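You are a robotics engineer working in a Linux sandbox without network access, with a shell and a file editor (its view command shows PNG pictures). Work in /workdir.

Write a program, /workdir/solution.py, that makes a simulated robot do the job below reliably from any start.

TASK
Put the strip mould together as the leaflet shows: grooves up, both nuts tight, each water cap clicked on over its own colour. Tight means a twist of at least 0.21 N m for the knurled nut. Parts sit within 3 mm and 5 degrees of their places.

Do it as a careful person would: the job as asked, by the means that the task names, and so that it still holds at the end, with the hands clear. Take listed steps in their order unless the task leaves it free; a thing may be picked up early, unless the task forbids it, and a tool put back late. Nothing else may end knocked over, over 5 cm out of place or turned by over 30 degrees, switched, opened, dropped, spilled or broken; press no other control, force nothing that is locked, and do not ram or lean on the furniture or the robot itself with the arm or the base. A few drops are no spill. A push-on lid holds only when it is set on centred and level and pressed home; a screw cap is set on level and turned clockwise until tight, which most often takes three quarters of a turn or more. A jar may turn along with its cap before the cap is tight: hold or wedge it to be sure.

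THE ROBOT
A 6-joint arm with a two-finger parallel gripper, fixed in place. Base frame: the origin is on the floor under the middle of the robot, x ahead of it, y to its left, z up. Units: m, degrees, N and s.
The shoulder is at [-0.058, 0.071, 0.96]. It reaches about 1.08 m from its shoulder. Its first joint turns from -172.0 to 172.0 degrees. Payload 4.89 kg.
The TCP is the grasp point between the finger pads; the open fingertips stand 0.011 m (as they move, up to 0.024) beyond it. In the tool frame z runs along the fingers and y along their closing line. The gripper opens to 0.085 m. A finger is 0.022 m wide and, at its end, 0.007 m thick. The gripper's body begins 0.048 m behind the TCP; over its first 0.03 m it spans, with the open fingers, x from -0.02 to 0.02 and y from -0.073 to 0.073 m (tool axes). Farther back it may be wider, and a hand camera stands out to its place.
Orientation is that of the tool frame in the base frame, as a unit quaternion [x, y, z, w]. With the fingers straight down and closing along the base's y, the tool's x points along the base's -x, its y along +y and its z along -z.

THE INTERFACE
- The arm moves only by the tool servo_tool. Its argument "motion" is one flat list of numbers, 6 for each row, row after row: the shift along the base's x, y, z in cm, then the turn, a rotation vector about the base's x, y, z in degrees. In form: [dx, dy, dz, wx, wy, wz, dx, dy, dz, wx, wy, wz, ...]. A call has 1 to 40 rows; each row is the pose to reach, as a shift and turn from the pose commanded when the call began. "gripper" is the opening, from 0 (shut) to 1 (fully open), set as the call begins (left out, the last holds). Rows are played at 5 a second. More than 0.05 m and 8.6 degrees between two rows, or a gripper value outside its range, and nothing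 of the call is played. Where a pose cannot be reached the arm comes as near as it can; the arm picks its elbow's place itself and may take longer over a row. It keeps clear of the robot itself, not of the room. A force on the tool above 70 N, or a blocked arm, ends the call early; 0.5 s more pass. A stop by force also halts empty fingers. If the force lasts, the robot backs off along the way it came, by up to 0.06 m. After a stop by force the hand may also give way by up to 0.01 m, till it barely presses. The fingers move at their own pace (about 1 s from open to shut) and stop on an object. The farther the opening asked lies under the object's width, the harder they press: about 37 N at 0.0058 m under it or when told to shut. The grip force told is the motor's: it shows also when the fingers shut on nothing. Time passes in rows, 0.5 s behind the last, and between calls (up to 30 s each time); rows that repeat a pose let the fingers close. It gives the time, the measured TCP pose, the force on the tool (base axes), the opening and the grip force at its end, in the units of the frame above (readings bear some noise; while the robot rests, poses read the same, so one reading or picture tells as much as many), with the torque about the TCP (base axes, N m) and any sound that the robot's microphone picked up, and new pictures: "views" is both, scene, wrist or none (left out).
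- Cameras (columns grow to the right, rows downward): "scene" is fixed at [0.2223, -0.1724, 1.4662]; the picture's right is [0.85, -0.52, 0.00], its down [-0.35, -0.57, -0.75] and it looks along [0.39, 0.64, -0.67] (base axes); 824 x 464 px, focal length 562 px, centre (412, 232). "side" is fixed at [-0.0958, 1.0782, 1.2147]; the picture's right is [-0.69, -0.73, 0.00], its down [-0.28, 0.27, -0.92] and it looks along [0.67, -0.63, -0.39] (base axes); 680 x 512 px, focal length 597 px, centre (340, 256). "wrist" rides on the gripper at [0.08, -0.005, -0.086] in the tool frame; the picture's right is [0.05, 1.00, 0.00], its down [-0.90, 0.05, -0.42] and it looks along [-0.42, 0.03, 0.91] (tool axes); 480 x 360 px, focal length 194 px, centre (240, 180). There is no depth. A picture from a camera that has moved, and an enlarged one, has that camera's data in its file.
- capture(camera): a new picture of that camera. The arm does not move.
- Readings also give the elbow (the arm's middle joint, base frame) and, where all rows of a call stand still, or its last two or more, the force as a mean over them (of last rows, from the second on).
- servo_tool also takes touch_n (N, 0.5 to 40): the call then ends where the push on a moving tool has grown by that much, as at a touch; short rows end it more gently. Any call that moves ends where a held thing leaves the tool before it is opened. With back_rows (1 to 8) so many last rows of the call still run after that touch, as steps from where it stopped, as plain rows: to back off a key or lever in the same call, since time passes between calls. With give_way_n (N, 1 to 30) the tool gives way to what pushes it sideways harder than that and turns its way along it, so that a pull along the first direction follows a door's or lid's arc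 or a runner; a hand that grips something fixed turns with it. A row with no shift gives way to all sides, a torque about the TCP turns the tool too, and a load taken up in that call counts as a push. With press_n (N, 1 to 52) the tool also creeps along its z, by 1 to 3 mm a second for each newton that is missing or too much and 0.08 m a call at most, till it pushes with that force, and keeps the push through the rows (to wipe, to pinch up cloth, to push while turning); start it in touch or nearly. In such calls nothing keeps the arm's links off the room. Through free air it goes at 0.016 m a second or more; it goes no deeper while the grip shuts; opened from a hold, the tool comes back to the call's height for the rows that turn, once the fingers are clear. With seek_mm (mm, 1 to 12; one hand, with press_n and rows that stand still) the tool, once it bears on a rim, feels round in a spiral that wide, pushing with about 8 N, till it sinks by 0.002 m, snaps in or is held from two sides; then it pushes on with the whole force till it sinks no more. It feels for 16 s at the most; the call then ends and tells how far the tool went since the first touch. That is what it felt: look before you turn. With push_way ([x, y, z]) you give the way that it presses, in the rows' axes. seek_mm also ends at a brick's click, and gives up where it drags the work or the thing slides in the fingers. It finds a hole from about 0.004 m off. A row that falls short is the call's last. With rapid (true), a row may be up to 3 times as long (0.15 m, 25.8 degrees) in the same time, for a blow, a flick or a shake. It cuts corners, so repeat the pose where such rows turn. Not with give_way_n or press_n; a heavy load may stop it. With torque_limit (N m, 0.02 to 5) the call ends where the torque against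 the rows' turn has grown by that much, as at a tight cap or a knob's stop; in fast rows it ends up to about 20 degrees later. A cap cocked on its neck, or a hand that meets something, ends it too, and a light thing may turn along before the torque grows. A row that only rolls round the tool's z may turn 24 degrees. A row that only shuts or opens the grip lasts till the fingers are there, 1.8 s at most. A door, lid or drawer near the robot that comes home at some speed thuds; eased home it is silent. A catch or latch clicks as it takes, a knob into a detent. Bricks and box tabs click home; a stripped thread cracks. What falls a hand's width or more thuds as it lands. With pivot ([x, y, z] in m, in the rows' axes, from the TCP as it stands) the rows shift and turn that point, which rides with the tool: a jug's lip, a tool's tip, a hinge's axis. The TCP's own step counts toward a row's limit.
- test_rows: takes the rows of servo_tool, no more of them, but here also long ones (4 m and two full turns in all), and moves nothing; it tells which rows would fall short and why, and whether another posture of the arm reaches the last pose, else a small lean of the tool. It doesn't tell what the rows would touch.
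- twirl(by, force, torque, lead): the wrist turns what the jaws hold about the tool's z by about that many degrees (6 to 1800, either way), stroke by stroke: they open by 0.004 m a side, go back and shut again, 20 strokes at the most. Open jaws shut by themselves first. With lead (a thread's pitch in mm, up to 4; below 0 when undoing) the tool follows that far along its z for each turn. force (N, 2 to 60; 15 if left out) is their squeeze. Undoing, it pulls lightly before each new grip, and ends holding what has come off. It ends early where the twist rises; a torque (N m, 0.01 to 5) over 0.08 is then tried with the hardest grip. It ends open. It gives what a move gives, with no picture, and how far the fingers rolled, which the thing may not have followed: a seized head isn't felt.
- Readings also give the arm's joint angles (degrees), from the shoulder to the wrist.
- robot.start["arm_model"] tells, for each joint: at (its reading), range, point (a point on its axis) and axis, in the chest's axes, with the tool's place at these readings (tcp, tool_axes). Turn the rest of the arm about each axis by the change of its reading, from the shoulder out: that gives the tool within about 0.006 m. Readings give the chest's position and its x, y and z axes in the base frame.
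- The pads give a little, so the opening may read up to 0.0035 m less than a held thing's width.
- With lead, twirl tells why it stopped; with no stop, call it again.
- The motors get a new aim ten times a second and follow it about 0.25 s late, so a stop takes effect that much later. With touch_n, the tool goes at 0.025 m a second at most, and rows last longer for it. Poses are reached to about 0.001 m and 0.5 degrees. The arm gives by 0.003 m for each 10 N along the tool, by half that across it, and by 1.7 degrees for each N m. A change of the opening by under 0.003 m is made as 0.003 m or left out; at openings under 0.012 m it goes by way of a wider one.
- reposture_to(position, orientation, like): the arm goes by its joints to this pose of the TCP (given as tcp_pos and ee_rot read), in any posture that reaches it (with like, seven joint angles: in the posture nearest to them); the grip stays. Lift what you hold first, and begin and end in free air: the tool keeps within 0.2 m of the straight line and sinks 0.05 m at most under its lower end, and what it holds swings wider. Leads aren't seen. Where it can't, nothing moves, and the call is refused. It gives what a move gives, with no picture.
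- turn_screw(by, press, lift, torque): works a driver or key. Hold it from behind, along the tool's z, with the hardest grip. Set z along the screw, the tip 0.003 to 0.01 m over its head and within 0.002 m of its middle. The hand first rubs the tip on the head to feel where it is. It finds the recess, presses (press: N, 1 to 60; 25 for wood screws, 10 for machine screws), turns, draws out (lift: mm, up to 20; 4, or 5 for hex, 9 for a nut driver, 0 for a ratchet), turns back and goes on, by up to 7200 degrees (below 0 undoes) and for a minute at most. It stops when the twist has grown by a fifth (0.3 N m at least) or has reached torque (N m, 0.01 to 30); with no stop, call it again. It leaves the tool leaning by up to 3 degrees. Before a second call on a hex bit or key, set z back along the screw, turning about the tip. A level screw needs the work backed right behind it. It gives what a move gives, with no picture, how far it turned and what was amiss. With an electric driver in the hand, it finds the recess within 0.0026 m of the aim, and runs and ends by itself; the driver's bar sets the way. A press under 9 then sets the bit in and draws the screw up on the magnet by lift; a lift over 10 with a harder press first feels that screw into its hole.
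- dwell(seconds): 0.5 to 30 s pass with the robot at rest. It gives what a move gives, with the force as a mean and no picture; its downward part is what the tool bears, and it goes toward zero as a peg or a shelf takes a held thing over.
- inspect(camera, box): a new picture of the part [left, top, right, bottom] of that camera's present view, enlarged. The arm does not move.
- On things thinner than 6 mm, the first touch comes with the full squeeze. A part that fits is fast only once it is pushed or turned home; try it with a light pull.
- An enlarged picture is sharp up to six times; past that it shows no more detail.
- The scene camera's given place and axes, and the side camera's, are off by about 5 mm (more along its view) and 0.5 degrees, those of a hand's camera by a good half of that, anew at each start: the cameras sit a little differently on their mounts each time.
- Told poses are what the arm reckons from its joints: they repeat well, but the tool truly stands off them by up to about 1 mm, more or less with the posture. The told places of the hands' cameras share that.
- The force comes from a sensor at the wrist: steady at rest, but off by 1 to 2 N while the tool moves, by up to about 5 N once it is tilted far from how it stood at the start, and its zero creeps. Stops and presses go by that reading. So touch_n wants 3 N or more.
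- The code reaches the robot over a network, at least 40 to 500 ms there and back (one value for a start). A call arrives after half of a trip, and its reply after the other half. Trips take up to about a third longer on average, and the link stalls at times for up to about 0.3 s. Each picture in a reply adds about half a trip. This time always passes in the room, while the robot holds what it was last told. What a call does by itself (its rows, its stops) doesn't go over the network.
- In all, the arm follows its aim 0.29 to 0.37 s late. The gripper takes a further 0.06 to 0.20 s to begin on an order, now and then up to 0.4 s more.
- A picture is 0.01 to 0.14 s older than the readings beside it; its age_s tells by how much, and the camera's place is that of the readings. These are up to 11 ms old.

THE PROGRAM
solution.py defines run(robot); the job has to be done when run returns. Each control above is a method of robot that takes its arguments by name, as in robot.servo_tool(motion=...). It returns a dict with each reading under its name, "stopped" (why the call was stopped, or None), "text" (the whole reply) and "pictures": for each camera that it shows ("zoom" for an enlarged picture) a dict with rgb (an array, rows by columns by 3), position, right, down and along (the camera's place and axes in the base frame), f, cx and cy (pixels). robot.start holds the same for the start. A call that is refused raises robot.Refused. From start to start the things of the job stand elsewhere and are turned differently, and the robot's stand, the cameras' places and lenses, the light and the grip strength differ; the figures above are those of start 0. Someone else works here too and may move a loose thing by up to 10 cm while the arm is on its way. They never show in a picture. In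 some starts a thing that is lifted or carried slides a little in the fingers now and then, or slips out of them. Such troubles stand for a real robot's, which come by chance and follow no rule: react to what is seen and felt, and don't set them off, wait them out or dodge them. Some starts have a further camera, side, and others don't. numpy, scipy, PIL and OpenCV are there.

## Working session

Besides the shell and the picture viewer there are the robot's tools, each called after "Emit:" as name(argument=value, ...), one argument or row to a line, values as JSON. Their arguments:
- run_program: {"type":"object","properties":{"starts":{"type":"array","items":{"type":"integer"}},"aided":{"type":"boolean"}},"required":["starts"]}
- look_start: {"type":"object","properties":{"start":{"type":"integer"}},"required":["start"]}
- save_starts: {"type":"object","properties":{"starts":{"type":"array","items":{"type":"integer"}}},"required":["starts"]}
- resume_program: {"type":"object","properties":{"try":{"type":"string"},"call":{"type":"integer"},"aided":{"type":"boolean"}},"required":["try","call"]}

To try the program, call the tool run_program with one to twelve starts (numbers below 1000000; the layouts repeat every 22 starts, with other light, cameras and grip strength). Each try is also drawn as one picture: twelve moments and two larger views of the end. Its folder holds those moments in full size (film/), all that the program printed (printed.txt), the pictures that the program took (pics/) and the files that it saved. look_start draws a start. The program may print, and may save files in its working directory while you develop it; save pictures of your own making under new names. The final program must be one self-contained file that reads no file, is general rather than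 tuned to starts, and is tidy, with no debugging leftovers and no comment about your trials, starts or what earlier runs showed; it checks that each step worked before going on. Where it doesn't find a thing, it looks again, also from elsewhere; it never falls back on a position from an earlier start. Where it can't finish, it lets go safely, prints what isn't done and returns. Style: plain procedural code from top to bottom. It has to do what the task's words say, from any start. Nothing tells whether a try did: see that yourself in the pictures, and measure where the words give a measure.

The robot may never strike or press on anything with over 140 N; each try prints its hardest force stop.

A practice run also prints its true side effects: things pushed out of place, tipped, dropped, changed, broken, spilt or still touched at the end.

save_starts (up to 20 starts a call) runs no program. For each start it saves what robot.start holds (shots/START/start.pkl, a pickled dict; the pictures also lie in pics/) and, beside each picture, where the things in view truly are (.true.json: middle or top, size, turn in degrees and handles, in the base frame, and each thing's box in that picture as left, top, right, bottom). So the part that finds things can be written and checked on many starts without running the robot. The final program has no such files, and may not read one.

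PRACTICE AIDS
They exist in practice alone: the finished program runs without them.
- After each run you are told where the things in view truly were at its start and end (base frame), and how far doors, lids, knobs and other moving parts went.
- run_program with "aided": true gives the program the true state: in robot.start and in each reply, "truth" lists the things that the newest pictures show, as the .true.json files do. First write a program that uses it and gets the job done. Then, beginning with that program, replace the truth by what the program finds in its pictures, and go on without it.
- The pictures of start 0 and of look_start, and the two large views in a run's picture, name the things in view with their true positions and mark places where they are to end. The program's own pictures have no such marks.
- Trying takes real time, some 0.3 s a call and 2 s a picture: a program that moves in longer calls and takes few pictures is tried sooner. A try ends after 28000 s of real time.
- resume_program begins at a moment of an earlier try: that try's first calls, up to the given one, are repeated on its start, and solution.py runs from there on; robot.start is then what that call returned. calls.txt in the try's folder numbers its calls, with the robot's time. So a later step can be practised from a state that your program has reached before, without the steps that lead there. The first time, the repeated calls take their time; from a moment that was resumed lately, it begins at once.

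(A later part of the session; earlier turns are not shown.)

```bash
cd /workdir && cat src/10_head.py src/20_shapes.py src/30_arm.py
```

```text
"""Put the strip mould together.

Lengths are in mm, angles in degrees, forces in N. A pose is a 4 x 4 matrix in the
robot's base frame. Things are located by fitting their edges to the wrist camera's
pictures; every part is looked at before it is gripped, in the hand, and once it is in.
"""
from itertools import combinations, islice, permutations, product
from types import SimpleNamespace

import cv2
import numpy as np
from numpy.linalg import inv, norm
from scipy import ndimage
from scipy.optimize import least_squares
from scipy.spatial import Delaunay, cKDTree
from scipy.spatial.transform import Rotation

S = SimpleNamespace()  # what is known of the robot and the bench


class Trouble(Exception):
    """A step did not work out."""


# ---------------------------------------------------------------- poses

def pose(x=0.0, y=0.0, z=0.0, yaw=0.0, pitch=0.0, roll=0.0):
    T = np.eye(4)
    T[:3, :3] = Rotation.from_euler("ZYX", [yaw, pitch, roll], degrees=True).as_matrix()
    T[:3, 3] = x, y, z
    return T


def twist(v):
    """The pose for a shift and a rotation vector."""
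    T = np.eye(4)
    T[:3, :3] = Rotation.from_rotvec(v[3:6], degrees=True).as_matrix()
    T[:3, 3] = v[:3]
    return T


def change(A, B):
    """Shift and rotation vector, in the outer frame's axes, that lead from pose A to B."""
    turn = Rotation.from_matrix(B[:3, :3] @ A[:3, :3].T).as_rotvec(degrees=True)
    return np.r_[B[:3, 3] - A[:3, 3], turn]


def changed(A, v):
    T = twist(v)
    T[:3, :3] = T[:3, :3] @ A[:3, :3]
    T[:3, 3] += A[:3, 3]
    return T


def raised(T, dz):
    return pose(z=dz) @ T


def apply(T, points):
    return np.asarray(points, float) @ T[:3, :3].T + T[:3, 3]


def unit(v):
    return v / (norm(v, axis=-1, keepdims=True) + 1e-12)


def heading(v):
    return np.degrees(np.arctan2(v[1], v[0]))


def angle_between(a, b):
    return np.degrees(np.arccos(np.clip(unit(np.array(a, float)) @ unit(np.array(b, float)), -1, 1)))


def wrapped(angle):
    return (angle + 180) % 360 - 180


# ---------------------------------------------------------------- the kit
# A shape is a list of stacks. A stack's levels are (z, radius) or (z, half x, half y).
# The sizes are nominal; the kit's scale is measured at the start.

def solid(*levels, at=(0, 0)):
    return np.array(at, float), np.array(levels, float), True


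def hollow(*levels, at=(0, 0)):
    return np.array(at, float), np.array(levels, float), False


NIPPLES = [(x, -55.9) for x in (-110, -55, 55, 110)]
SHAPES = {
    "base": [solid((0, 152, 55), (8, 152, 55), at=(0, -15)),
             solid((8, 146, 36), (19, 146, 36)),
             hollow((8, 19.35, 7.4), (19, 19.35, 7.4))]
    + [hollow((8, 97.35, 8.4), (19, 97.35, 8.4), at=(0, y)) for y in (-19, 19)]
    + [hollow((8, 7.35, 22.4), (19, 7.35, 22.4), at=(x, 0)) for x in (-109, 109)]
    + [hollow((8, 6.3), (19, 6.3), at=(x, 0)) for x in (-130, 130)]
    + [solid((20, 3.7), (56, 3.8), (57, 3), at=(x, 0)) for x in (-62, 62)]
    + [solid((8, 9.4), (18, 9.4), (18, 4.4), (27.6, 4.4), (30, 3), at=at) for at in NIPPLES],
    "runner block": [solid((0.7, 18, 7), (21.4, 18, 7), (22, 17.4, 6.4)), hollow((20, 2, 7), (22, 2, 7))],
    "cavity insert": [solid((0.5, 97, 8), (21.6, 97, 8), (22, 96.6, 7.6)),
                      hollow((19.6, 92.5, 3.7), (22, 92.5, 3.7))],
    "end stop": [solid((0, 21, 6), (1, 22, 7), (21, 22, 7), (22, 21, 6))],
    "guide pillar": [solid((0, 4.8), (1.4, 6), (55.6, 6), (57, 4.8))],
    "top plate": [solid((0.7, 146, 28), (11.2, 146, 28), (12, 145.2, 27.2))]
    + [hollow((0.7, r), (11.3, r), (12, r + 0.7), at=(x, 0))
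       for x, r in ((-130, 9.45), (-62, 4.6), (0, 6.35), (62, 4.6), (130, 9.45))],
    "guide bush": [solid((0.8, 8.9), (11, 8.9), (11, 12), (19.6, 12)),
                   hollow((0.8, 6.3), (19.6, 6.3))],
    "sprue bush": [solid((1, 6), (11, 6), (11, 11), (20.3, 11), (22, 9.5)),
                   hollow((17.8, 1.5), (22, 4.2))],
    "locating ring": [solid((0, 20), (8.4, 20)), hollow((0, 11.35), (8.4, 11.35))],
    "knurled nut": [solid((0, 9), (5, 9), (5, 14.7), (14.5, 14.7)),
                    hollow((0, 4.35), (14.5, 4.35))],
    "red cap": [solid((0, 8), (16.5, 8), (18, 6.5)), hollow((0, 4.8), (13, 4.8))],
    "rack": [solid((0, 65, 24), (18, 65, 24))]
    + [hollow((4, 7), (18, 7), at=(x, 0)) for x in (-45, 0, 45)],
}
SHAPES["blue cap"] = SHAPES["red cap"]


def outside(kind, points):
    """Roughly how far points (in the thing's frame) lie outside it; below zero inside."""
    points = points / S.scale
    gap = np.full(points.shape[:-1], np.inf)
    for at, levels, is_solid in SHAPES[kind]:
        x, y, z = points[..., 0] - at[0], points[..., 1] - at[1], points[..., 2]
        half = [np.interp(z, levels[:, 0], size) for size in levels.T[1:]]
        if len(half) == 1:
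            d = np.hypot(x, y) - half[0]
        else:
            d = np.maximum(abs(x) - half[0], abs(y) - half[1])
        d = np.maximum(d, np.maximum(levels[0, 0] - z, z - levels[-1, 0]))
        gap = np.minimum(gap, d) if is_solid else np.maximum(gap, -d)
    return gap * S.scale


def edges(kind, step, eye=None):
    """Points and directions along a thing's edges, and along its outline seen from eye."""
    def count(length):  # the short edges of a long thing are sampled more densely
        return int(max(length, np.sqrt(length * SHAPES[kind][0][1][0, 1] * 1.5)) / step)

    points, ways = [], []
    for at, levels, is_solid in SHAPES[kind]:
        lines, tall = [], np.flatnonzero(np.diff(levels[:, 0]) > 3)
        if levels.shape[1] == 2:
            for z, r in levels:
                a = np.linspace(0, 2 * np.pi, max(6, count(2 * np.pi * r)), endpoint=False)
                points.append(np.c_[at[0] + r * np.cos(a), at[1] + r * np.sin(a), 0 * a + z])
                ways.append(np.c_[-np.sin(a), np.cos(a), 0 * a])
            if is_solid and eye is not None:
                z, r = levels.T
                to_eye = eye[:2] / S.scale - at
                spread = np.arccos(np.minimum(1, r / (norm(to_eye) + 1e-9)))
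                for a in np.radians(heading(to_eye)) + np.array([spread, -spread]):
                    q = np.c_[at[0] + r * np.cos(a), at[1] + r * np.sin(a), z]
                    lines += [(q[i], q[i + 1]) for i in tall]
        else:
            q = np.array([[[at[0] + i * a, at[1] + j * b, z]
                           for i, j in ((1, 1), (-1, 1), (-1, -1), (1, -1))] for z, a, b in levels])
            lines += [(ring[k], ring[k - 1]) for ring in q for k in range(4)]
            lines += [(q[i, k], q[i + 1, k]) for i in tall for k in range(4)]
        for a, b in lines:
            n = count(norm(b - a))
            points.append(a + (b - a) * ((np.arange(n) + 0.5) / max(n, 1))[:, None])
            ways.append(np.tile(unit(b - a), (n, 1)))
    return np.vstack(points) * S.scale, np.vstack(ways)


def corners(kind):
    """The corners of the box round a thing, in its own frame."""
    points = np.array([(x + side * level[1], y + side * level[-1], level[0])
                       for (x, y), levels, _ in SHAPES[kind] for level in levels for side in (-1, 1)])
    return np.array(list(product(*zip(points.min(0), points.max(0))))) * S.scale


def middle(kind):
    return corners(kind).mean(0)


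def extent(kind):
    return np.ptp(corners(kind), axis=0)


def is_long(kind):
    return extent(kind).max() > 100


def is_round(kind, T=np.eye(4)):
    """Whether the thing, lying so, looks the same from all sides."""
    return SHAPES[kind][0][1].shape[1] == 2 and abs(T[2, 2]) > 0.99


def resting(kind, T):
    """The thing turned as in T, standing on the plane z = 0 with its middle over the origin."""
    turn = pose(*-T[:3, 3]) @ T
    foot = 0 if T[2, 2] > 0.99 else apply(turn, edges(kind, 2)[0])[:, 2].min()
    return pose(*-apply(turn, middle(kind))[:2], -foot) @ turn


def settled(kind, T):
    """The thing at T, tipped about its middle by the least turn that lays it level."""
    up = T[2, :3]
    level = [unit(up * keep) for keep in ([(1, 1, 0), (0, 0, 1)] if is_round(kind) else np.eye(3))]
    turn = Rotation.align_vectors([up], [max(level, key=lambda way: way @ up)])[0]
    return T @ twist(np.r_[middle(kind), turn.as_rotvec(degrees=True)]) @ pose(*-middle(kind))


def is_flat(kind, T):
    """Whether the thing lies level on the bench itself."""
    return np.allclose(T[2], raised(resting(kind, settled(kind, T)), S.table)[2], atol=0.01)


def scenery(without=None):
    return [(thing.kind, thing.pose) for thing in S.things if thing is not without]


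def add_thing(kind, T):
    S.things.append(SimpleNamespace(kind=kind, pose=T, fitted=kind == "base", astray=False))
    return S.things[-1]


def things(kind):
    return [thing for thing in S.things if thing.kind == kind]


# ---------------------------------------------------------------- the arm

def read_arm(start):
    """Link lengths of the arm, from its model."""
    model = start["arm_model"]
    point = (np.array(model["point"]) + start["chest position"]) * 1000
    axis = np.array(model["axis"])
    tcp = (np.array(model["tcp"]) + start["chest position"]) * 1000
    S.shoulder = np.r_[point[0, :2], point[1, 2]]
    S.upper_arm = norm(np.cross(point[3] - point[1], axis[1]))
    S.forearm = norm(np.cross(point[4] - point[3], axis[1]))
    S.wrist_side = (point[5] - point[0]) @ axis[1]
    S.wrist_ahead = abs((point[6] - point[5]) @ axis[5])
    S.tool_length = abs((tcp - point[5]) @ axis[6])


def wrist(position, way):
    """For a tool at position pointing along way: the wrist's centre, its side and forward axes."""
    centre = position - S.tool_length * way
    out = (centre - S.shoulder)[:2]
    turn = np.arctan2(out[1], out[0]) - np.arcsin(min(1, S.wrist_side / norm(out)))
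    side = np.array([-np.sin(turn), np.cos(turn), 0])
    return centre, side, unit(np.cross(way, side))


def roll_of(T):
    """The last joint's angle; zero with the camera on the robot's side."""
    ahead = wrist(T[:3, 3], T[:3, 2])[2]
    return np.degrees(np.arctan2(ahead @ T[:3, 1], -ahead @ T[:3, 0]))


def tool_pose(position, way, roll):
    T = np.eye(4)
    back = -wrist(position, way)[2]
    T[:3] = np.c_[back, np.cross(way, back), way, position]
    return T @ pose(yaw=roll)


def hand_down(position, yaw, lean=0.0):
    """Fingers down, the camera behind them as seen along yaw, the tips leaning ahead."""
    return pose(*position, yaw=yaw, pitch=180 - lean)


def forearm_end(T):
    centre, side, ahead = wrist(T[:3, 3], T[:3, 2])
    return centre - S.wrist_ahead * ahead - S.wrist_side * side


def slack(T):
    """How much of the arm's length is to spare at this pose; below zero it is out of reach."""
    if abs(roll_of(T)) > 172:
        return -100.0
    span = norm(forearm_end(T) - S.shoulder)
    return min(S.upper_arm + S.forearm - 3 - span, span - 170)


def tip_length(width):
    """How far the fingertips stand beyond the TCP; the fingers swing on 57.5 mm links."""
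    return np.sqrt(57.5 ** 2 - (width / 2 - 5.5) ** 2) - 33.3


def hand_balls(width):
    """The gripper and its camera as balls (x, y, z, radius) in the tool frame."""
    y, tip = width / 2, tip_length(width)
    finger = [(x, y + 3.7, tip - back, 3.7)
              for x in (-7.6, -2.5, 2.5, 7.6) for back in np.linspace(3.7, 36, 8)]
    finger += [(x, y + out, tip - back, 1.5) for x in (-9.6, 9.6) for out in (1.4, 5.8) for back in (1.5, 8)]
    finger += [(x, y + 7, tip - back, 6) for x in (-3, 3) for back in (24, 33)]
    finger += [(x, side, z, 11) for x in (-8, 8) for side, z in (
        (y + 12, tip - 48), (y + 21, tip - 55), (y / 2 + 38, tip - 72), (y / 4 + 46, -70),
        (y / 4 + 46, -88), (y / 2 + 12, -48), (y / 4 + 14, -64), (34, -88))]
    finger = np.array(finger)
    body = [(x, y, -60, 12) for x in (-8, 8) for y in (-12, 0, 12)]
    body += [(0, 0, -98, 38), (0, 0, -135, 42), (0, 0, -170, 42), (0, 0, -205, 42),
             (-42, 0, -118, 27), (*apply(S.mount, [0, 0, -17]), 25), (52, 0, -120, 14)]
    return np.vstack([finger, finger * [1, -1, 1, 1], body])


def robot_balls(T, width):
    """The hand, wrist and forearm as balls in the base frame."""
    hand = hand_balls(width)
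    centre, side, ahead = wrist(T[:3, 3], T[:3, 2])
    end = forearm_end(T)
    span = min(norm(end - S.shoulder), S.upper_arm + S.forearm)
    along = (span ** 2 + S.upper_arm ** 2 - S.forearm ** 2) / (2 * span)
    out = unit(end - S.shoulder)
    elbow = (S.shoulder + along * out
             + np.sqrt(max(0, S.upper_arm ** 2 - along ** 2)) * np.cross(out, side))
    chain = [centre, centre - (S.wrist_ahead + 15) * ahead, end - 20 * side, elbow]
    links = np.vstack([np.linspace(a, b, 6) for a, b in zip(chain, chain[1:])])
    return np.vstack([np.c_[apply(T, hand[:, :3]), hand[:, 3]],
                      np.c_[links, np.full(len(links), 46)]])


def note(reply):
    """Take over the readings of a reply."""
    S.reply = reply
    S.hand = pose(*np.array(reply["tcp_pos"]) * 1000)
    S.hand[:3, :3] = Rotation.from_quat(reply["ee_rot"]).as_matrix()
    S.width = reply["width"] * 1000
    S.force = np.array(reply.get("mean force", reply["wrist_force"]))
    S.clicked |= any(row.startswith("heard") and ("snap" in row or "click" in row)
                     for row in reply["text"].splitlines())


def play(poses, width=None, **options):
    """Move through the poses, one a row. True if the arm got through them all.

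    Rows count from the commanded pose, which the robot does not tell; S.aim keeps track of it.
    """
    if width is not None:
        options["gripper"] = float(np.clip(width / 85, 0, 1))
    for first in range(0, len(poses), 40):
        batch = poses[first:first + 40]
        rows = np.array([change(S.aim, T) for T in batch])
        note(S.robot.servo_tool(motion=(rows / [10, 10, 10, 1, 1, 1]).ravel().tolist(), **options))
        dev_move(batch, options)  #dev
        if "on the row's line" in S.reply["text"] and "touch_n" in options:
            way = rows[-1, :3]
            S.aim = changed(S.aim, rows[-1] * (change(S.aim, S.hand)[:3] @ way) / (way @ way + 1e-9))
            return False
        if S.reply["stopped"] or "out of reach" in S.reply["text"]:
            S.aim, S.steady = S.hand.copy(), 0
            if S.held and "left the tool" in S.reply["text"]:
                raise Trouble(f"the {S.held.kind} has slipped out of the fingers")
            return False
        S.aim = batch[-1].copy()
        if norm(S.force) < 8 and "touch_n" not in options:
            off = change(S.aim, S.hand)
            S.steady = 1 if norm(off[:3]) > 3 or norm(off[3:]) > 2 else min(S.steady + 1, 20)
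            S.aim = changed(S.aim, off / S.steady)
    return True


def line(A, B, step):
    """Poses from A to B in rows of at most step."""
    v = change(A, B)
    n = int(max(1, np.ceil(norm(v[:3]) / step), np.ceil(norm(v[3:]) / 7)))
    return [changed(A, v * (i + 1) / n) for i in range(n)]


def slide(goal, step=25, rest=0, **options):
    """Go straight to goal and stay for so many rows."""
    return play(line(S.aim, goal, step) + [goal] * rest, **options)


def swing(A, B):
    """Rows from A to B that keep the last joint within its range."""
    rolls = roll_of(A), roll_of(B)
    n = max(1, int(norm(change(A, B)[:3]) / 40))
    while True:
        poses = [tool_pose((1 - t) * A[:3, 3] + t * B[:3, 3], unit((1 - t) * A[:3, 2] + t * B[:3, 2]),
                           (1 - t) * rolls[0] + t * rolls[1]) for t in np.arange(1, n + 1) / n]
        steps = np.array([change(a, b) for a, b in zip([A] + poses, poses)])
        excess = max(norm(steps[:, :3], axis=1).max() / 40, norm(steps[:, 3:], axis=1).max() / 8)
        if excess <= 1:
            return poses
        n = int(n * excess) + 1
```

```bash
cd /workdir && cat src/40_vision.py src/50_base.py
```

```text
# ---------------------------------------------------------------- pictures

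def as_view(picture, on_hand):
    camera = pose(*np.array(picture["position"]) * 1000)
    axes = np.c_[picture["right"], picture["down"], picture["along"]]
    camera[:3, :3] = Rotation.from_matrix(axes).as_matrix()
    return SimpleNamespace(rgb=picture["rgb"], told=camera, f=picture["f"],
                           centre=np.array([picture["cx"], picture["cy"]]) - 0.5,
                           hand=S.hand if on_hand else None, width=S.width)


def camera_of(view):
    return view.told if view.hand is None else view.told @ S.camera_error


def project(view, points):
    q = apply(inv(camera_of(view)), points)
    return view.centre + view.f * q[..., :2] / np.maximum(q[..., 2:], 1e-3)


def rays(view, pixels):
    flat = (np.asarray(pixels, float) - view.centre) / view.f
    return np.concatenate([flat, np.ones_like(flat[..., :1])], -1) @ camera_of(view)[:3, :3].T


def pixels_per_mm(view, point):
    return view.f / max(apply(inv(camera_of(view)), point)[2], 30)


def in_picture(view, pixels, margin=3):
    return ((pixels > margin) & (pixels < np.array(view.rgb.shape[1::-1]) - 1 - margin)).all(-1)


def sample(image, pixels):
    """Interpolated values of an image at an array of pixels."""
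    flat = pixels.reshape(-1, 2).astype(np.float32)
    padded = np.resize(flat, (-(-len(flat) // 1000), 1000, 2))
    values = cv2.remap(image, padded, None, cv2.INTER_LINEAR, borderMode=cv2.BORDER_REPLICATE)
    return values.reshape(-1, *image.shape[2:])[:len(flat)].reshape(*pixels.shape[:-1], *image.shape[2:])


def joined(tiles, axis):
    """Pictures set side by side, their exposures matched along the seams."""
    whole = tiles[0].astype(np.float32)
    for tile in tiles[1:]:
        gain = np.median((whole.take([-2, -1], axis).sum((axis, 2)) + 6)
                         / (tile.take([0, 1], axis).sum((axis, 2)) + 6))
        whole = np.concatenate([whole, tile * np.float32(gain)], axis)
    return whole


def mosaic(camera, zoom, low, high):
    """One enlarged picture, put together from as many tiles as cover the box low..high."""
    size = np.array(S.robot.start["pictures"][camera]["rgb"].shape[1::-1])
    tile = (size / zoom).astype(int)
    low, high = np.clip(low, 0, size), np.clip(high, 0, size)
    count = np.clip(np.ceil((high - low) / tile), 1, int(zoom)).astype(int)
    origin = np.clip((low + high - count * tile) // 2, 0, size - count * tile).astype(int)
    tiles = [[S.robot.inspect(camera=camera, box=np.r_[origin + tile * (i, j),
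                                                       origin + tile * (i + 1, j + 1)].tolist())
              ["pictures"]["zoom"] for i in range(count[0])] for j in range(count[1])]
    view = as_view(tiles[0][0], camera == "wrist")
    rows = [joined([tile["rgb"] for tile in row], 1) for row in tiles]
    view.rgb = joined(rows, 0).round().clip(0, 255).astype(np.uint8)
    dev_view(view)  #dev
    return view


def look(points, tiles=1):
    """The sharpest wrist picture of these points that takes no more than so many tiles."""
    S.lens.told = S.hand @ S.mount
    size = np.array(S.lens.rgb.shape[1::-1])
    pixels = np.clip(project(S.lens, points), 0, size)
    low, high = pixels.min(0) - 3, pixels.max(0) + 3
    for zoom in (6, 5, 4, 3, 2, 1.5, 1):
        count = np.ceil(np.minimum(high - low, size) * zoom / size)
        if count.prod() <= tiles and count.max() <= zoom:
            return mosaic("wrist", zoom, low, high)


def hidden(view, points):
    """Which points the gripper or the leaflet hides."""
    eye = camera_of(view)[:3, 3]
    covered = np.zeros(len(points), bool)
    if view.hand is not None:
        balls = hand_balls(view.width)[:-2]
        centres = apply(view.hand, balls[:, :3]) - eye
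        along = unit(points - eye) @ centres.T
        nearest = np.clip(along, 0, norm(points - eye, axis=1)[:, None])
        covered |= ((centres ** 2).sum(1) - 2 * along * nearest + nearest ** 2 < (balls[:, 3] + 1) ** 2).any(1)
    for leaflet in things("leaflet"):
        a, b = apply(inv(leaflet.pose), eye), apply(inv(leaflet.pose), points)
        crossing = a + (b - a) * a[1] / (a[1] - b[:, 1:2] + 1e-9)
        covered |= (a[1] * b[:, 1] < 0) & (outside("leaflet", crossing) < 5)
    return covered


def visible_edges(kind, T, view, others=(), step=1.0):
    """The thing's edge points and directions (own frame) that show in the view."""
    eye = camera_of(view)[:3, 3]
    points, ways = edges(kind, step, apply(inv(T), eye))
    world = apply(T, points)
    keep = in_picture(view, project(view, world)) & (outside(kind, points) < 0.1)
    keep &= ~hidden(view, world)
    for other, place in [(kind, T), *others]:
        if keep.any() and norm(place[:3, 3] - world[keep], axis=1).min() < 260:
            starts = apply(inv(place), world[keep])
            to_eye = apply(inv(place), eye) - starts
            in_box = ((corners(other)[[0, -1], None] - starts) / (unit(to_eye) + 1e-9)).min(0).max(1).clip(0)
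            along = np.minimum(in_box + np.geomspace(0.4, 90, 30)[:, None], norm(to_eye, axis=1))
            keep[keep] = outside(other, starts + unit(to_eye) * along[..., None]).min(0) > -0.08
    return points[keep], ways[keep]


def edge_normals(view, points, ways):
    pixels = project(view, points)
    tangents = unit(project(view, points + 0.1 * ways) - pixels)
    return pixels, tangents[..., ::-1] * [1, -1]


def edges_across(view, pixels, normals, reach):
    """Where the picture has edges along each normal (in pixels), and how clear they are."""
    across = np.arange(-reach - 2, reach + 3)
    grid = (pixels[:, None, None] + normals[:, None, None] * across[:, None, None]
            + (normals[:, ::-1] * [1, -1])[:, None, None] * np.arange(-2, 3)[:, None])
    profile = ndimage.gaussian_filter1d(sample(view.rgb, grid).mean(2), 0.6, axis=1)
    slope = norm(profile[:, 2:] - profile[:, :-2], axis=2)
    before, here, after = slope[:, :-2], slope[:, 1:-1], slope[:, 2:]
    peak = (here > before) & (here >= after)
    peak &= here > 0.3 * ndimage.maximum_filter1d(here, 7, axis=1)
    offset = across[2:-2] + peak * 0.5 * (before - after) / np.minimum(before - 2 * here + after, -1e-6)
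    return offset, peak * here ** 2 / (here ** 2 + 8 ** 2)


def fit(kind, T, views, freedom, others=(), blur=2.0, axes=np.eye(3)):
    """Refine a thing's pose so that its edges lie on those in the views.

    freedom: how far it may shift along and turn about the given axes (0 holds it).
    Returns the pose and the share of its edges that are borne out.
    """
    freedom = np.array(freedom, float)
    free = np.flatnonzero(freedom)
    pivot = pose(*apply(T, middle(kind)))
    pivot[:3, :3] = axes
    local = inv(pivot) @ T
    step = np.clip(extent(kind).max() / 150, 0.7, 2.0)
    x, score, seen = np.zeros(6), 0.0, []
    blurs = [b for b in (4, 2, 1, 0.5, 0.25) if b <= blur] + [0.15]
    for round_, spread in enumerate(blurs):
        T = pivot @ twist(x) @ local
        if round_ in (0, len(blurs) - 2):
            seen = [(view, *visible_edges(kind, T, view, others, step)) for view in views]
            seen = [entry for entry in seen if len(entry[1]) >= 12]
        if not seen:
            return T, 0.0
        terms = []
        for view, points, ways in seen:
            world = apply(T, points)
            sigma = max(0.7, spread * pixels_per_mm(view, world.mean(0)))
            pixels, normals = edge_normals(view, world, ways @ T[:3, :3].T)
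            moves = [project(view, apply(pivot @ twist(x + 0.01 * np.eye(6)[i]) @ local, points))
                     for i in free]
            slopes = ((np.array(moves) - pixels) * normals).sum(2).T / 0.01
            terms.append((*edges_across(view, pixels, normals, int(2.5 * sigma) + 3), slopes, sigma))
        dx = np.zeros(len(free))
        for _ in range(8):
            A = np.diag(1 / freedom[free] ** 2)
            b = -A @ (x[free] + dx)
            support = []
            for offset, clearness, slopes, sigma in terms:
                miss = offset - (slopes @ dx)[:, None]
                pull = clearness * np.exp(-0.5 * (miss / sigma) ** 2)
                total = pull.sum(1)
                weight = total / (total + 0.3) / sigma ** 2
                A += slopes.T @ (slopes * weight[:, None])
                b += slopes.T @ (weight * (pull * miss).sum(1) / (total + 1e-9))
                support.append(pull.max(1))
            dx += np.linalg.solve(A, b)
        x[free] += dx
        score = np.concatenate(support).mean()
    return pivot @ twist(x) @ local, score


def edge_field(view, low, high, shrink):
    """Edge directions (as doubled angles, length up to 1) in a box of the picture."""
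    crop = view.rgb[low[1]:high[1], low[0]:high[0]].astype(np.float32)
    crop = 100 * np.log(cv2.GaussianBlur(crop, (0, 0), max(0.8, 0.25 * shrink)) + 20)
    gx, gy = cv2.Sobel(crop, -1, 1, 0) / 4, cv2.Sobel(crop, -1, 0, 1) / 4
    xx, xy, yy = (gx * gx).sum(2), (gx * gy).sum(2), (gy * gy).sum(2)
    field = np.dstack([xx - yy, 2 * xy]) / (xx + yy + 6 ** 2)[..., None]
    return cv2.GaussianBlur(field, (0, 0), max(0.5, 0.5 * shrink))


def matches(kind, guesses, views, reach, step, others=(), ways=np.eye(3)[:2]):
    """Each guess, shifted along the ways by up to reach to where it matches best, with its score."""
    ticks = np.arange(-round(reach / step), round(reach / step) + 1) * step
    shifts = np.array(list(product(ticks, repeat=len(ways)))) @ ways
    extremes = np.array(list(product(ticks[[0, -1]], repeat=len(ways)))) @ ways
    spacing = np.clip(extent(kind).max() / 40, 2, 8)
    sums, counts = np.zeros((len(guesses), len(shifts))), np.full((len(guesses), 1), 10.0)
    for view in views:
        around = project(view, np.vstack([apply(T, corners(kind)) for T in guesses])[:, None] + extremes)
        size = view.rgb.shape[1::-1]
        low = np.clip(around.min((0, 1)) - 8, 0, size).astype(int)
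        high = np.clip(around.max((0, 1)) + 8, 0, size).astype(int)
        if (high - low).min() < 8:
            continue
        field = edge_field(view, low, high, step * pixels_per_mm(view, guesses[0][:3, 3]))
        field[[0, -1]] = field[:, [0, -1]] = 0
        for i, T in enumerate(guesses):
            points, along = visible_edges(kind, T, view, others, spacing)
            if len(points):
                world = apply(T, points)
                nx, ny = edge_normals(view, world, along @ T[:3, :3].T)[1].T
                found = sample(field, project(view, world + shifts[:, None]) - low)
                sums[i] += (found * np.c_[nx * nx - ny * ny, 2 * nx * ny]).sum((1, 2))
                counts[i] += len(points)
    return [(pose(*shifts[scores.argmax()]) @ T, scores.max()) for T, scores in zip(guesses, sums / counts)]


def search(*details):
    """The best of the matches."""
    return max(matches(*details), key=lambda match: match[1])


def hues(rgb, grey):
    """Log ratios of red to green and of green to blue; grey is the picture's neutral tint."""
    r, g, b = np.moveaxis(np.log((rgb + 8.0) / grey), -1, 0)
    return r - g, g - b


def colour_masks(rgb, grey):
    """Which pixels have which of the kit's colours."""
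    warm, yellow = hues(rgb, grey)
    return {"red": (warm > 0.4) & (yellow < 0.45 * warm),
            "blue": (warm + yellow < -0.45) & (yellow < -0.2),
            "copper": (warm > 0.28) & (yellow > 0.45 * warm) & (yellow < 2.2 * warm),
            "brass": (yellow > 0.35) & (yellow > 1.7 * warm),
            "wood": (warm > 0.1) & (yellow > 0.2),
            "plain": (abs(warm) < 0.28) & (abs(yellow) < 0.35)}


def tint(view):
    grey = np.median(view.rgb[:view.rgb.shape[0] * 2 // 3:4, ::4].reshape(-1, 3), axis=0) + 8.0
    return np.sqrt(grey / grey.mean())


# ---------------------------------------------------------------- finding the mould

def spot_base(view):
    """The mould's pose in one picture, guessed from its red collars and proved by its edges."""
    warm, yellow = hues(cv2.GaussianBlur(view.rgb, (0, 0), 0.8), tint(view))
    red = ((warm > 0.3) & (yellow < 0.6 * warm)).astype(np.uint8)
    red = cv2.morphologyEx(red, cv2.MORPH_CLOSE, np.ones((3, 3)))
    boxes = cv2.connectedComponentsWithStats(red)[2][1:]
    boxes = sorted((box for box in boxes if box[4] >= 12), key=lambda box: -box[4])[:30]
    eye = camera_of(view)[:3, 3]
    blue = [(x, y, 8) for x in (-140, -83, -33, 33, 83, 140) for y in (-63, -52)]
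    blue += [(x, y, 16) for x in (-85, -35, 35, 85) for y in (-19, 19)]
    grey = [(x, y, 20) for x in (-138, -124, 124, 138) for y in (-22, 22)]
    grey += [(-38, 0, 20), (38, 0, 20), (-12, -54, 8), (12, -54, 8)]
    blueness = -(warm + yellow).astype(np.float32)
    guesses = []
    for one, two in permutations(boxes, 2):
        a, b = rays(view, [box[:2] + box[2:4] / 2 - 0.5 for box in (one, two)])
        if max(a[2], b[2]) > -0.1:
            continue
        a, b = a / -a[2], b / -b[2]
        for (x1, y), (x2, _) in combinations(NIPPLES, 2):
            collar = eye + a * S.scale * (x2 - x1) / (norm(b - a) + 1e-9)
            if 12 < max(one[2:4]) / pixels_per_mm(view, collar) < 34:
                T = pose(*collar, yaw=heading(b - a)) @ pose(*-S.scale * np.array([x1, y, 15]))
                on_blue, on_grey = (sample(blueness, project(view, apply(T, S.scale * np.array(p))))
                                    for p in (blue, grey))
                guesses.append((np.clip(on_blue[:, None] - on_grey, -0.3, 0.3).mean(), T))
    best, best_score = None, 0.42
    for contrast, T in sorted(guesses, key=lambda guess: -guess[0])[:3]:
        if contrast > 0.19:
            T, score = fit("base", T, [view], [30, 30, 30, 0, 0, 5], blur=4)
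            dev('spot', contrast, score, T[:3, 3].round())  #dev
            if score > best_score:
                best, best_score = T, score
    return best


def within_reach(T, spare=10):
    """The pose, drawn toward the robot until the arm reaches it with so much to spare."""
    inward = np.r_[unit((S.shoulder - T[:3, 3])[:2]), 0]
    for _ in range(60):
        if slack(T) > spare:
            break
        near = norm(forearm_end(T) - S.shoulder) < 400
        T = pose(*inward * (-10 if near else 10)) @ T
    return T


def find_base():
    """Sight the mould from two places; where the sight lines meet tells its size."""
    size = S.robot.start["pictures"]["scene"]["rgb"].shape[1::-1]
    height = S.hand[2, 3] + 60
    view = mosaic("scene", 2, (0, 0), size)
    first = spot_base(view)
    for bearing in (20, -20, 55, -55):
        if first is None:
            T = hand_down(apply(pose(*S.shoulder[:2], height, yaw=bearing), [430, 0, 0]), bearing, 10)
            slide(raised(S.aim, height - S.aim[2, 3]))
            play(swing(S.aim, T) + [T])
            view = mosaic("wrist", 2, (0, 0), S.lens.rgb.shape[1::-1])
            first = spot_base(view)
    if first is None:
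        raise Trouble("the mould is not to be seen")
    first_eye = camera_of(view)[:3, 3]
    for aside in (0, 150, -150):
        T = first @ hand_down([aside, -110, max(270, S.aim[2, 3] - first[2, 3])], 90)
        T = within_reach(T)
        slide(raised(S.aim, T[2, 3] - S.aim[2, 3]), width=85)
        play(swing(S.aim, T) + [T])
        view = mosaic("wrist", 2, (0, 0), S.lens.rgb.shape[1::-1])
        second, eye = spot_base(view), camera_of(view)[:3, 3]
        if second is not None and norm(eye - first_eye) > 100:
            apart = (second[:3, 3] - eye) - (first[:3, 3] - first_eye)
            S.scale = (first_eye - eye) @ apart / (apart @ apart)
            S.base = pose(*eye + S.scale * (second[:3, 3] - eye), yaw=heading(second[:, 0]))
            dev('base', S.scale, S.base[:3, 3], heading(S.base[:, 0]))  #dev
            return
    raise Trouble("the mould is not to be seen from the hand")


def adjust(sightings, touched=None):
    """The mould's pose and size and the camera's seat that explain all the sightings."""
    marks = np.array([(x, y, z) for x in (-130, -45, 45, 130) for y, z in ((-56, 18), (25, 19))])

    def take(x):
        S.base, S.scale, S.camera_error = pose(*x[:3], yaw=x[3]), x[4], twist(x[5:])

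    def misses(x):
        take(x)
        terms = [x[5:] / [30, 30, 30, 4, 4, 4]]
        for view, in_camera in sightings:
            seen = apply(in_camera, marks)
            pixels = view.centre + view.f * seen[:, :2] / seen[:, 2:]
            miss = project(view, apply(S.base, marks * S.scale)) - pixels
            terms.append((miss * seen[:, 2:] / view.f)[in_picture(view, pixels)].ravel())
        if touched is not None:
            terms.append([10 * (x[2] + 20 * S.scale - touched)])
        return np.concatenate(terms)

    start = np.r_[S.base[:3, 3], heading(S.base[:, 0]), S.scale, change(np.eye(4), S.camera_error)]
    result = least_squares(misses, start, loss="soft_l1", f_scale=0.3, x_scale="jac")
    take(result.x)
    dev('adjust', result.x.round(3), 'rms', np.sqrt((result.fun[6:] ** 2).mean()).round(3))  #dev


def calibrate():
    """Look at the mould from several sides and touch it, to learn how the camera sits."""
    sightings = []
    for x, y, z, yaw in ((0, -40, 200, 90), (0, -45, 110, 90), (0, -55, 125, 35),
                         (0, -55, 125, 145), (-70, -60, 130, 100), (70, -60, 130, 80)):
        T = within_reach(S.base @ hand_down([x, y, z], yaw))
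        play(swing(S.aim, T) + [T] * 2)
        view = look(apply(S.base, corners("base")), tiles=4)
        guess = search("base", [S.base], [view], 10, 1.5)[0]
        T, score = fit("base", guess, [view], [10, 10, 20, 1, 1, 2], blur=4)
        dev('calib', round(score, 2), change(S.base, T).round(2))  #dev
        if score > 0.4:
            in_camera = inv(camera_of(view)) @ T
            in_camera[:3, 3] /= S.scale
            sightings.append((view, in_camera))
        if len(sightings) >= 2:
            adjust(sightings)
    if len(sightings) < 4:
        raise Trouble("the mould is not seen clearly enough")
    on_land = S.base @ hand_down(np.array([38, 0, 20]) * S.scale + [0, 0, tip_length(0)], 90)
    slide(raised(on_land, 70), width=0, rest=3)
    slide(raised(on_land, 14))
    if slide(raised(on_land, -14), step=2, touch_n=4):
        raise Trouble("the mould is not felt where it is seen")
    slide(raised(S.aim, -1.2), rest=2)
    adjust(sightings, S.hand[2, 3] - tip_length(0))
    S.table, S.bench = S.base[2, 3], S.base @ pose(-40)
    add_thing("base", S.base)
    slide(raised(on_land, 70))


def begin(robot):
    S.__dict__.clear()
    S.robot, S.skins, S.held, S.handled = robot, {}, None, None
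    S.clicked, S.steady, S.in_vain = False, 1, 0
    S.things, S.first_views, S.first_scenery, S.failed, S.steps = [], [], [], [], []
    note(robot.start)
    read_arm(robot.start)
    S.aim = S.hand.copy()
    S.scale, S.camera_error = 1.0, np.eye(4)
    S.lens = as_view(robot.start["pictures"]["wrist"], True)
    S.mount = inv(S.hand) @ S.lens.told
```

```bash
cd /workdir && cat src/60_survey.py src/70_ways.py
```

```text
# ---------------------------------------------------------------- finding the parts

CELL = 2.0  # of the bench map
COLOUR = {"top plate": "light", "rack": "wood", "cavity insert": "copper",
          "red cap": "red", "blue cap": "blue", "guide bush": "brass", "runner block": "brass",
          "locating ring": "plain", "knurled nut": "plain", "end stop": "plain",
          "sprue bush": "plain", "guide pillar": "plain"}
KIT = {"top plate": 1, "cavity insert": 2, "rack": 1, "red cap": 2, "blue cap": 2, "guide bush": 2,
       "runner block": 1, "locating ring": 1, "knurled nut": 2, "sprue bush": 1, "end stop": 2,
       "guide pillar": 2}


def cells(shape=(400, 610)):
    """Offsets from the middle of a map with so many cells, at the height where it cuts things."""
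    y, x = (np.indices(shape) - (np.array(shape)[:, None, None] - 1) / 2) * CELL
    return np.dstack([x, y, 0 * x + 7])


def bench_maps(views):
    """For each colour, and for bare bench: in what share of the views each cell shows it."""
    grid = apply(S.bench, cells())
    sums, total = {}, 1e-9
    for view in views:
        pixels = project(view, grid)
        covered = hidden(view, grid[::4, ::4].reshape(-1, 3)).reshape(grid[::4, ::4, 0].shape)
        covered = cv2.resize(cv2.dilate(covered.astype(np.uint8), None), grid.shape[1::-1]) > 0
        seen = in_picture(view, pixels) & ~covered
        weight = seen / norm(grid - camera_of(view)[:3, 3], axis=2) ** 2 * 1e5
        rgb = sample(cv2.GaussianBlur(view.rgb, (0, 0), 0.8), pixels).astype(np.float32)
        middle_of_bench = seen & (norm((cells()[..., :2] - (0, -80)) / (2, 1), axis=2) < 220)
        if middle_of_bench.sum() < 500:
            continue
        plain = np.median(rgb[middle_of_bench], axis=0) + 8
        tone = np.log((rgb + 8) / plain)
        for tolerance in (0.3, 0.16, 0.12):
            bare = (abs(tone.mean(2)) < tolerance) & (np.ptp(tone, axis=2) < 0.1) & seen
            spread = cv2.blur(np.dstack([tone * bare[..., None], bare]), (41, 41))
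            tone -= spread[..., :3] / (spread[..., 3:] + 0.02)
        masks = colour_masks(rgb, np.sqrt(plain / plain.mean()))
        masks = {name: mask & ~bare for name, mask in masks.items()}
        masks.update(bare=bare, light=masks["plain"] & (tone.mean(2) > -0.1))
        for name, mask in masks.items():
            sums[name] = sums.get(name, 0) + weight * mask
        total = total + weight
    return {name: (value / total).astype(np.float32) for name, value in sums.items()}


def footprint(kind, T, shape, margin=0.0):
    """The cells of a map of that shape which the thing covers; T is from the map's middle."""
    outline = apply(T, edges(kind, 3)[0])[:, :2] / CELL + (np.array(shape[::-1]) - 1) / 2
    mask = np.zeros(shape, np.uint8)
    cv2.fillConvexPoly(mask, cv2.convexHull((outline * 16).astype(np.int32)), 1, shift=4)
    return ndimage.distance_transform_edt(mask == 0) * CELL <= margin


def prospects(kind, rest, maps):
    """Where the map, outside the known things, looks most like the thing in this resting position."""
    card = apply(inv(things("leaflet")[0].pose) @ S.bench, cells())
    allowed = (abs(card[..., 0]) > extent("leaflet")[0] / 2 - 10) | (card[..., 1] < 0)
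    for other, T in scenery():
        allowed &= ~footprint(other, inv(S.bench) @ T, allowed.shape, 3)
    colour_map = maps[COLOUR[kind]] * allowed
    size = norm(np.ptp(apply(rest, corners(kind)), axis=0)[:2])
    shape = (int(size / CELL / 2) * 2 + 15,) * 2
    yaws = [0] if is_round(kind, rest) else np.arange(-90, 90, np.clip(600 / size, 3, 15))
    matches = []
    for yaw in yaws:
        inner, near, outer = (footprint(kind, pose(yaw=yaw) @ rest, shape, margin) for margin in (1, 5, 11))
        rim = outer & ~near
        matches.append(cv2.filter2D(colour_map ** 1.5, -1, inner / inner.sum() - rim / rim.sum()))
    apart = np.zeros_like(allowed)
    for level in (0.3, 0.5, 0.7, 0.9):
        _, patches, boxes, _ = cv2.connectedComponentsWithStats((colour_map > level).astype(np.uint8))
        apart |= ((boxes[:, 2:4].max(1) < size + 100) & (boxes[:, 4] > 0.2 * inner.sum()))[patches]
    best = np.max(matches, axis=0) * allowed * ndimage.binary_dilation(apart, iterations=8)
    best_yaw, found = np.argmax(matches, axis=0), []
    while len(found) < 60 and best.max() > 0.15:
        i, j = np.unravel_index(best.argmax(), best.shape)
        T = pose(*cells()[i, j, :2], yaw=yaws[best_yaw[i, j]]) @ rest
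        found.append((best[i, j], S.bench @ T))
        best[footprint(kind, T, best.shape, 8)] = 0
    return found


def nearest_views(views, point, count):
    seeing = [view for view in views if in_picture(view, project(view, point), 10)
              and not hidden(view, point[None])[0]]
    return sorted(seeing, key=lambda view: norm(camera_of(view)[:3, 3] - point))[:count]


def turned(kind, T, swing_of_ends, count):
    """Guesses at a pose, turned a little either way."""
    most = 0 if is_round(kind, T) else min(60, np.degrees(2 * swing_of_ends / extent(kind).max()))
    pivot = pose(*apply(T, middle(kind)))
    return [pivot @ pose(yaw=turn) @ inv(pivot) @ T for turn in np.unique(np.linspace(-most, most, count))]


def admit(kind, rated, views):
    """Take the best rated poses, in plain sight and clear of known things, for the lacking parts."""
    for _, T in sorted(rated, key=lambda entry: -entry[0]):
        centre = apply(T, middle(kind))
        apart = all(norm(centre - apply(U, middle(other))) > 12 and outside(other, apply(inv(U), centre)) > 3
                    for other, U in scenery())
        if lacking(kind) and apart and len(nearest_views(views, centre, 2)) == 2:
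            add_thing(kind, T)


def find_upright(kind, views, maps):
    """Find the lacking things of a kind that stand on the bench."""
    rough, rated = [], []
    for match, T in prospects(kind, resting(kind, pose()), maps):
        near = nearest_views(views, apply(T, middle(kind)), 4)
        T, score = search(kind, turned(kind, T, 18, 11), near[:3], 13.5, 1.5)
        rough.append((score + 0.1 * match, match, T, near))
    for _, match, T, near in sorted(rough, key=lambda entry: -entry[0])[:lacking(kind) + 6]:
        T = search(kind, turned(kind, T, 3, 7), near, 2, 1)[0]
        T, score = fit(kind, T, near, [3, 3, 0, 0, 0, 0 if is_round(kind) else 5], scenery(), 1)
        dev(kind, match, score, (inv(S.bench) @ T)[:2, 3].round())  #dev
        if score > 0.33:
            rated.append((score + 0.3 * match, T))
    admit(kind, rated, views)


def is_on_bench(points, margin):
    """Whether points lie within the ground where things stood at first, or that near to it."""
    ground = Delaunay([T[:2, 3] + step for _, T in S.first_scenery for step in product((-margin, margin), repeat=2)])
    return ground.find_simplex(points[..., :2]) >= 0


def bench_top(bare):
    """The bench's outline, made out before the leaflet only: farther back the wall can pass for bench."""
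    card = things("leaflet")[0].pose @ pose(roll=25)
    points = apply(inv(card) @ S.bench, cells())
    patches = ndimage.label(ndimage.binary_erosion(bare > 0.8, iterations=3) & (points[..., 1] < -60))[0]
    wide = (patches > 0) & (np.bincount(patches.ravel())[patches] > 1000)
    points = np.vstack([points[wide][::7], apply(inv(card) @ S.base, corners("base"))])
    return Delaunay(apply(card, np.vstack([points, points * [1, 0, 1] + [0, 200, 0]]))[:, :2])


def read_map(image, points):
    return sample(image, apply(inv(S.bench), points)[..., :2] / CELL + (np.array(image.shape[::-1]) - 1) / 2)


def find_leaflet(light):
    """The leaflet leans back from its bright lower edge, behind the mould."""
    def brightness(T, x, y):
        return read_map(light, apply(T, np.c_[x, 0 * x + y, 0 * x]))

    x = np.arange(-150, 151, 10)
    T = max((S.base @ pose(0, y, 6, yaw) for y in range(45, 220, 2) for yaw in range(-30, 31)),
            key=lambda T: (brightness(T, x, 4) + brightness(T, x, 12) - 2 * brightness(T, x, -4)).sum())
    x = np.arange(-400, 400)
    run = np.cumsum(np.max([brightness(T, x, y) for y in (3, 6)], axis=0) - brightness(T, x, -5) - 0.3)
    gain = np.where(abs(x - x[:, None] - 430) < 70, run - run[:, None], -np.inf)
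    left, right = x[list(np.unravel_index(gain.argmax(), gain.shape))]
    half = (right - left) / 2 / S.scale  # the model widens upward, where it is less certain
    SHAPES["leaflet"] = [solid((0, half + 1, 2), (1.5 * half, half + 8, 7), at=(0, 2))]
    add_thing("leaflet", T @ pose((left + right) / 2, roll=-25))


def survey():
    """Look the bench over from above; after a look in vain, from somewhat other places."""
    spread, ahead = [(1, 0), (1.25, 35), (0.8, -35)][S.in_vain % 3]
    views = []
    if things("leaflet"):
        travel(within_reach(raised(before_leaflet(S.aim), S.table + 200 - S.aim[2, 3])))
    slide(within_reach(raised(S.aim, S.table + 280 - S.aim[2, 3])), width=85)
    for x, y in ((330, 30), (330, -170), (110, -170), (-110, -170), (-330, -170), (-330, 30), (0, -30)):
        T = within_reach(S.bench @ hand_down([40 + x * spread, y + ahead, 280], 90))
        play(swing(S.aim, T) + [T])
        views.append(mosaic("wrist", 3, (0, 0), S.lens.rgb.shape[1::-1]))
    return views


def move_base(T):
    """Take T as the mould's pose; what is fitted to it goes along."""
    for thing in S.things:
        if thing.fitted:
            thing.pose = T @ inv(S.base) @ thing.pose
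    S.base = T


def follow_base(views):
    """Make sure where the mould stands."""
    views = nearest_views(views, S.base[:3, 3], 3)
    on_it = [(thing.kind, inv(S.base) @ thing.pose) for thing in S.things[1:] if thing.fitted]
    for most, reach, step in ((1, 4, 1), (40, 130, 5)):
        guesses = [S.base @ pose(yaw=yaw) for yaw in np.linspace(-most, most, most + 3)]
        T = search("base", guesses, views, reach, step)[0]
        T = search("base", turned("base", T, 4, 7), views, 5, 1)[0]
        T, score = fit("base", T, views, [3, 3, 0, 0, 0, 2], [(kind, T @ U) for kind, U in on_it], 1)
        dev('follow base', score, change(S.base, T))  #dev
        if score > 0.35:
            return move_base(T)
    raise Trouble("the mould is not found again")


def find_pillars(views):
    """Find the lacking pillars in the rack's holes."""
    rated = []
    for rack, x in product(things("rack"), (-45, 0, 45)):
        T = rack.pose @ pose(x * S.scale, 0, 4 * S.scale)
        near, others = nearest_views(views, T[:3, 3], 4), [("rack", rack.pose)]
        T = search("guide pillar", [T], near, 3, 1, others)[0]
        T, score = fit("guide pillar", T, near, [3, 3, 0, 0, 0, 0], others, 1)
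        dev('pillar', x, score)  #dev
        if score > 0.33:
            rated.append((score, T))
    admit("guide pillar", rated, views)


def lacking(kind):
    return KIT[kind] - len(things(kind))


def lies_still(thing, views):
    near = nearest_views(views, apply(thing.pose, middle(thing.kind)), 4)
    freedom = [1, 1, 0, 0, 0, 0 if is_round(thing.kind, thing.pose) else 2]
    T, score = fit(thing.kind, thing.pose, near, freedom, scenery(thing), 1)
    dev('still', thing.kind, score, change(thing.pose, T).round(1))  #dev
    return score > 0.33 and not differing([(thing.kind, T)], scenery())


def backdrop():
    """Points on the back of the leaflet's stand and on the wall right behind it."""
    half = extent("leaflet")[0] / 2 - 5
    back = [(x, 0.87 * half - 0.22 * z, z) for x in np.linspace(-half, half, 50) for z in np.arange(0, 1.3 * half, 8)]
    wall = product(range(-700, 700, 10), [0.87 * half + 25], range(0, 500, 10))
    return apply(things("leaflet")[0].pose @ pose(roll=25), [*back, *wall])


def find_clutter(maps):
    """Points on whatever else lies about."""
    known = np.zeros(maps["bare"].shape, bool)
    for kind, T in scenery():
        known |= footprint(kind, inv(S.bench) @ T, known.shape, 45 if kind == "leaflet" else 12)
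    rest = ndimage.binary_opening((maps["bare"] < 0.15) & ~known, iterations=2)
    _, patches, boxes, _ = cv2.connectedComponentsWithStats(rest.astype(np.uint8))
    small = (boxes[:, 2:4].max(1) * CELL < 250)[patches] & ndimage.binary_erosion(rest)
    return np.vstack([apply(raised(S.bench, z), cells()[small]) for z in (-3, 5, 13)])


def take_stock(views):
    """Find the mould, the leaflet, the loose parts and the clutter."""
    follow_base(views)
    if not things("leaflet"):
        find_leaflet(bench_maps(views)["light"])
    maps = bench_maps(views)
    S.top = bench_top(maps["bare"])
    S.things = [thing for thing in S.things if thing.fitted or thing.kind == "leaflet"
                or thing is not S.handled and lies_still(thing, views)]
    if lacking("rack"):  # the pillars stand in it
        S.things = [thing for thing in S.things if thing.fitted or thing.kind != "guide pillar"]
    for kind in KIT:
        if kind == "guide pillar":
            find_pillars(views)
        is_due = any(kind == due for due, _ in open_steps()[:1])
        lost = sum(kind == other != "rack" for other, _ in S.first_scenery) - len(things(kind))
        for _ in range(lost):
            find_stray(kind, views, S.first_views, 0.6 if is_due else 0.75)
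        if lacking(kind):
            find_upright(kind, views, maps)
        if lacking(kind) and is_due and S.in_vain:
            find_stray(kind, views, [tidied(view) for view in views], 1.15)
    if not S.first_views:
        S.first_views, S.first_scenery = views, scenery()
    S.clutter = np.vstack([find_clutter(maps), backdrop()])
    dev('STOCK lacking', {kind: lacking(kind) for kind in KIT if lacking(kind)}, [(t.kind, round(t.pose[2, 2], 1)) for t in S.things[2:] if t.pose[2, 2] < 0.99 and t.kind != 'leaflet'])  #dev


# ---------------------------------------------------------------- keeping clear

def surface(kind):
    """Points all over a thing's skin, in its own frame."""
    if kind not in S.skins:
        box, step = corners(kind), 8 if kind == "leaflet" else 2.5
        axes = [np.linspace(a, b, int((b - a) / step) + 2) for a, b in zip(box[0], box[-1])]
        grid = np.stack(np.meshgrid(*axes), -1).reshape(-1, 3)
        gap = outside(kind, grid)
        S.skins[kind] = np.vstack([grid[(gap < 0.01) & (gap > -step)], edges(kind, step)[0]])
    return S.skins[kind]


def obstacles(without=None):
    return cKDTree(np.vstack([S.clutter] + [apply(T, surface(kind)) for kind, T in scenery(without)]))


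def clearance(poses, width, tree, load=()):
    """The least gap between the robot, with the points of its load, and all else."""
    balls = [robot_balls(T, width) for T in poses]
    balls += [np.c_[apply(T, load), np.zeros(len(load))] for T in poses if len(load)]
    balls = np.vstack(balls)
    nearest = tree.query(balls[:, :3], distance_upper_bound=70)[0]
    return (np.minimum(nearest, balls[:, 2] - S.table + 6) - balls[:, 3]).min()


def before_leaflet(T):
    """The pose, drawn forward to where the hand turns clear of the leaflet."""
    card = things("leaflet")[0].pose
    back = np.cross([0, 0, 1], card[:3, 0])
    return pose(*-back * max(0, (T[:3, 3] - card[:3, 3]) @ back + 150)) @ T


def ways_out(T, height):
    """Ways from T into free air: straight up, also forward, or round the leaflet's end as well."""
    card = things("leaflet")[0].pose
    up = within_reach(raised(T, height - T[2, 3]), 0)
    aside = within_reach(pose(*card[:3, 0] * 70 * np.sign(apply(inv(card), T[:3, 3])[0])) @ up, 0)
    return [up], [up, before_leaflet(up)], [up, aside, before_leaflet(aside)]


def sag():
    """The room to leave under the held part, which may slide down in the fingers."""
    return np.clip(tip_length(S.width) - apply(S.grip, corners(S.held.kind))[:, 2].min(), 8, 22)


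def travel(goal, width=None):
    """Go to goal by the lowest way on which the robot and its load keep clear."""
    if width is not None and width < S.width - 20:
        play([S.aim], width)
    tree = obstacles(S.held)
    load = apply(S.grip, edges(S.held.kind, 6)[0]) if S.held else ()
    widest = max(S.width, width or 0)
    ends = [(T, min(6, clearance([T], widest, tree, load)) - 2) for T in (S.aim, goal)]

    def is_clear(T, caution):  # it may be as tight as at the way's ends only close to them
        gap = min(10, *(gap + norm(change(end, T) * [1, 1, 0, 3, 3, 3]) / 8 for end, gap in ends))
        return slack(T) > -1 and clearance([T], widest, tree, load) > min(gap, caution * gap)

    lowest = S.table + 110
    if S.held:
        lowest = S.table + 19 + sag() + max(T[2, 3] - apply(T, load)[:, 2].min() for T in (S.aim, goal))
    lowest = max(lowest, *(min(T[2, 3], S.table + 150) for T in (S.aim, goal)))
    for caution, height in product((1, 0.3), lowest + np.array([0, 10, 20, 30, 45, 60, 80, 120])):
        for out, back in sorted(product(ways_out(S.aim, height), ways_out(goal, height)),
                                key=lambda pair: len(pair[0] + pair[1])):
            stops = out + back[::-1]
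            rows = line(S.aim, stops[0], 20)
            rows += [T for A, B in zip(stops, stops[1:]) for T in [A] + swing(A, B)]
            rows += [stops[-1]] + line(stops[-1], goal, 20) + [goal]
            if all(is_clear(T, caution) for A, B in zip([S.aim] + rows, rows) for T in line(A, B, 14)):
                dev('travel height', height - S.table, 'stops', len(out), len(back))  #dev
                if not play(rows, width):
                    raise Trouble("the arm was stopped on its way")
                return
    raise Trouble("there is no clear way")
```

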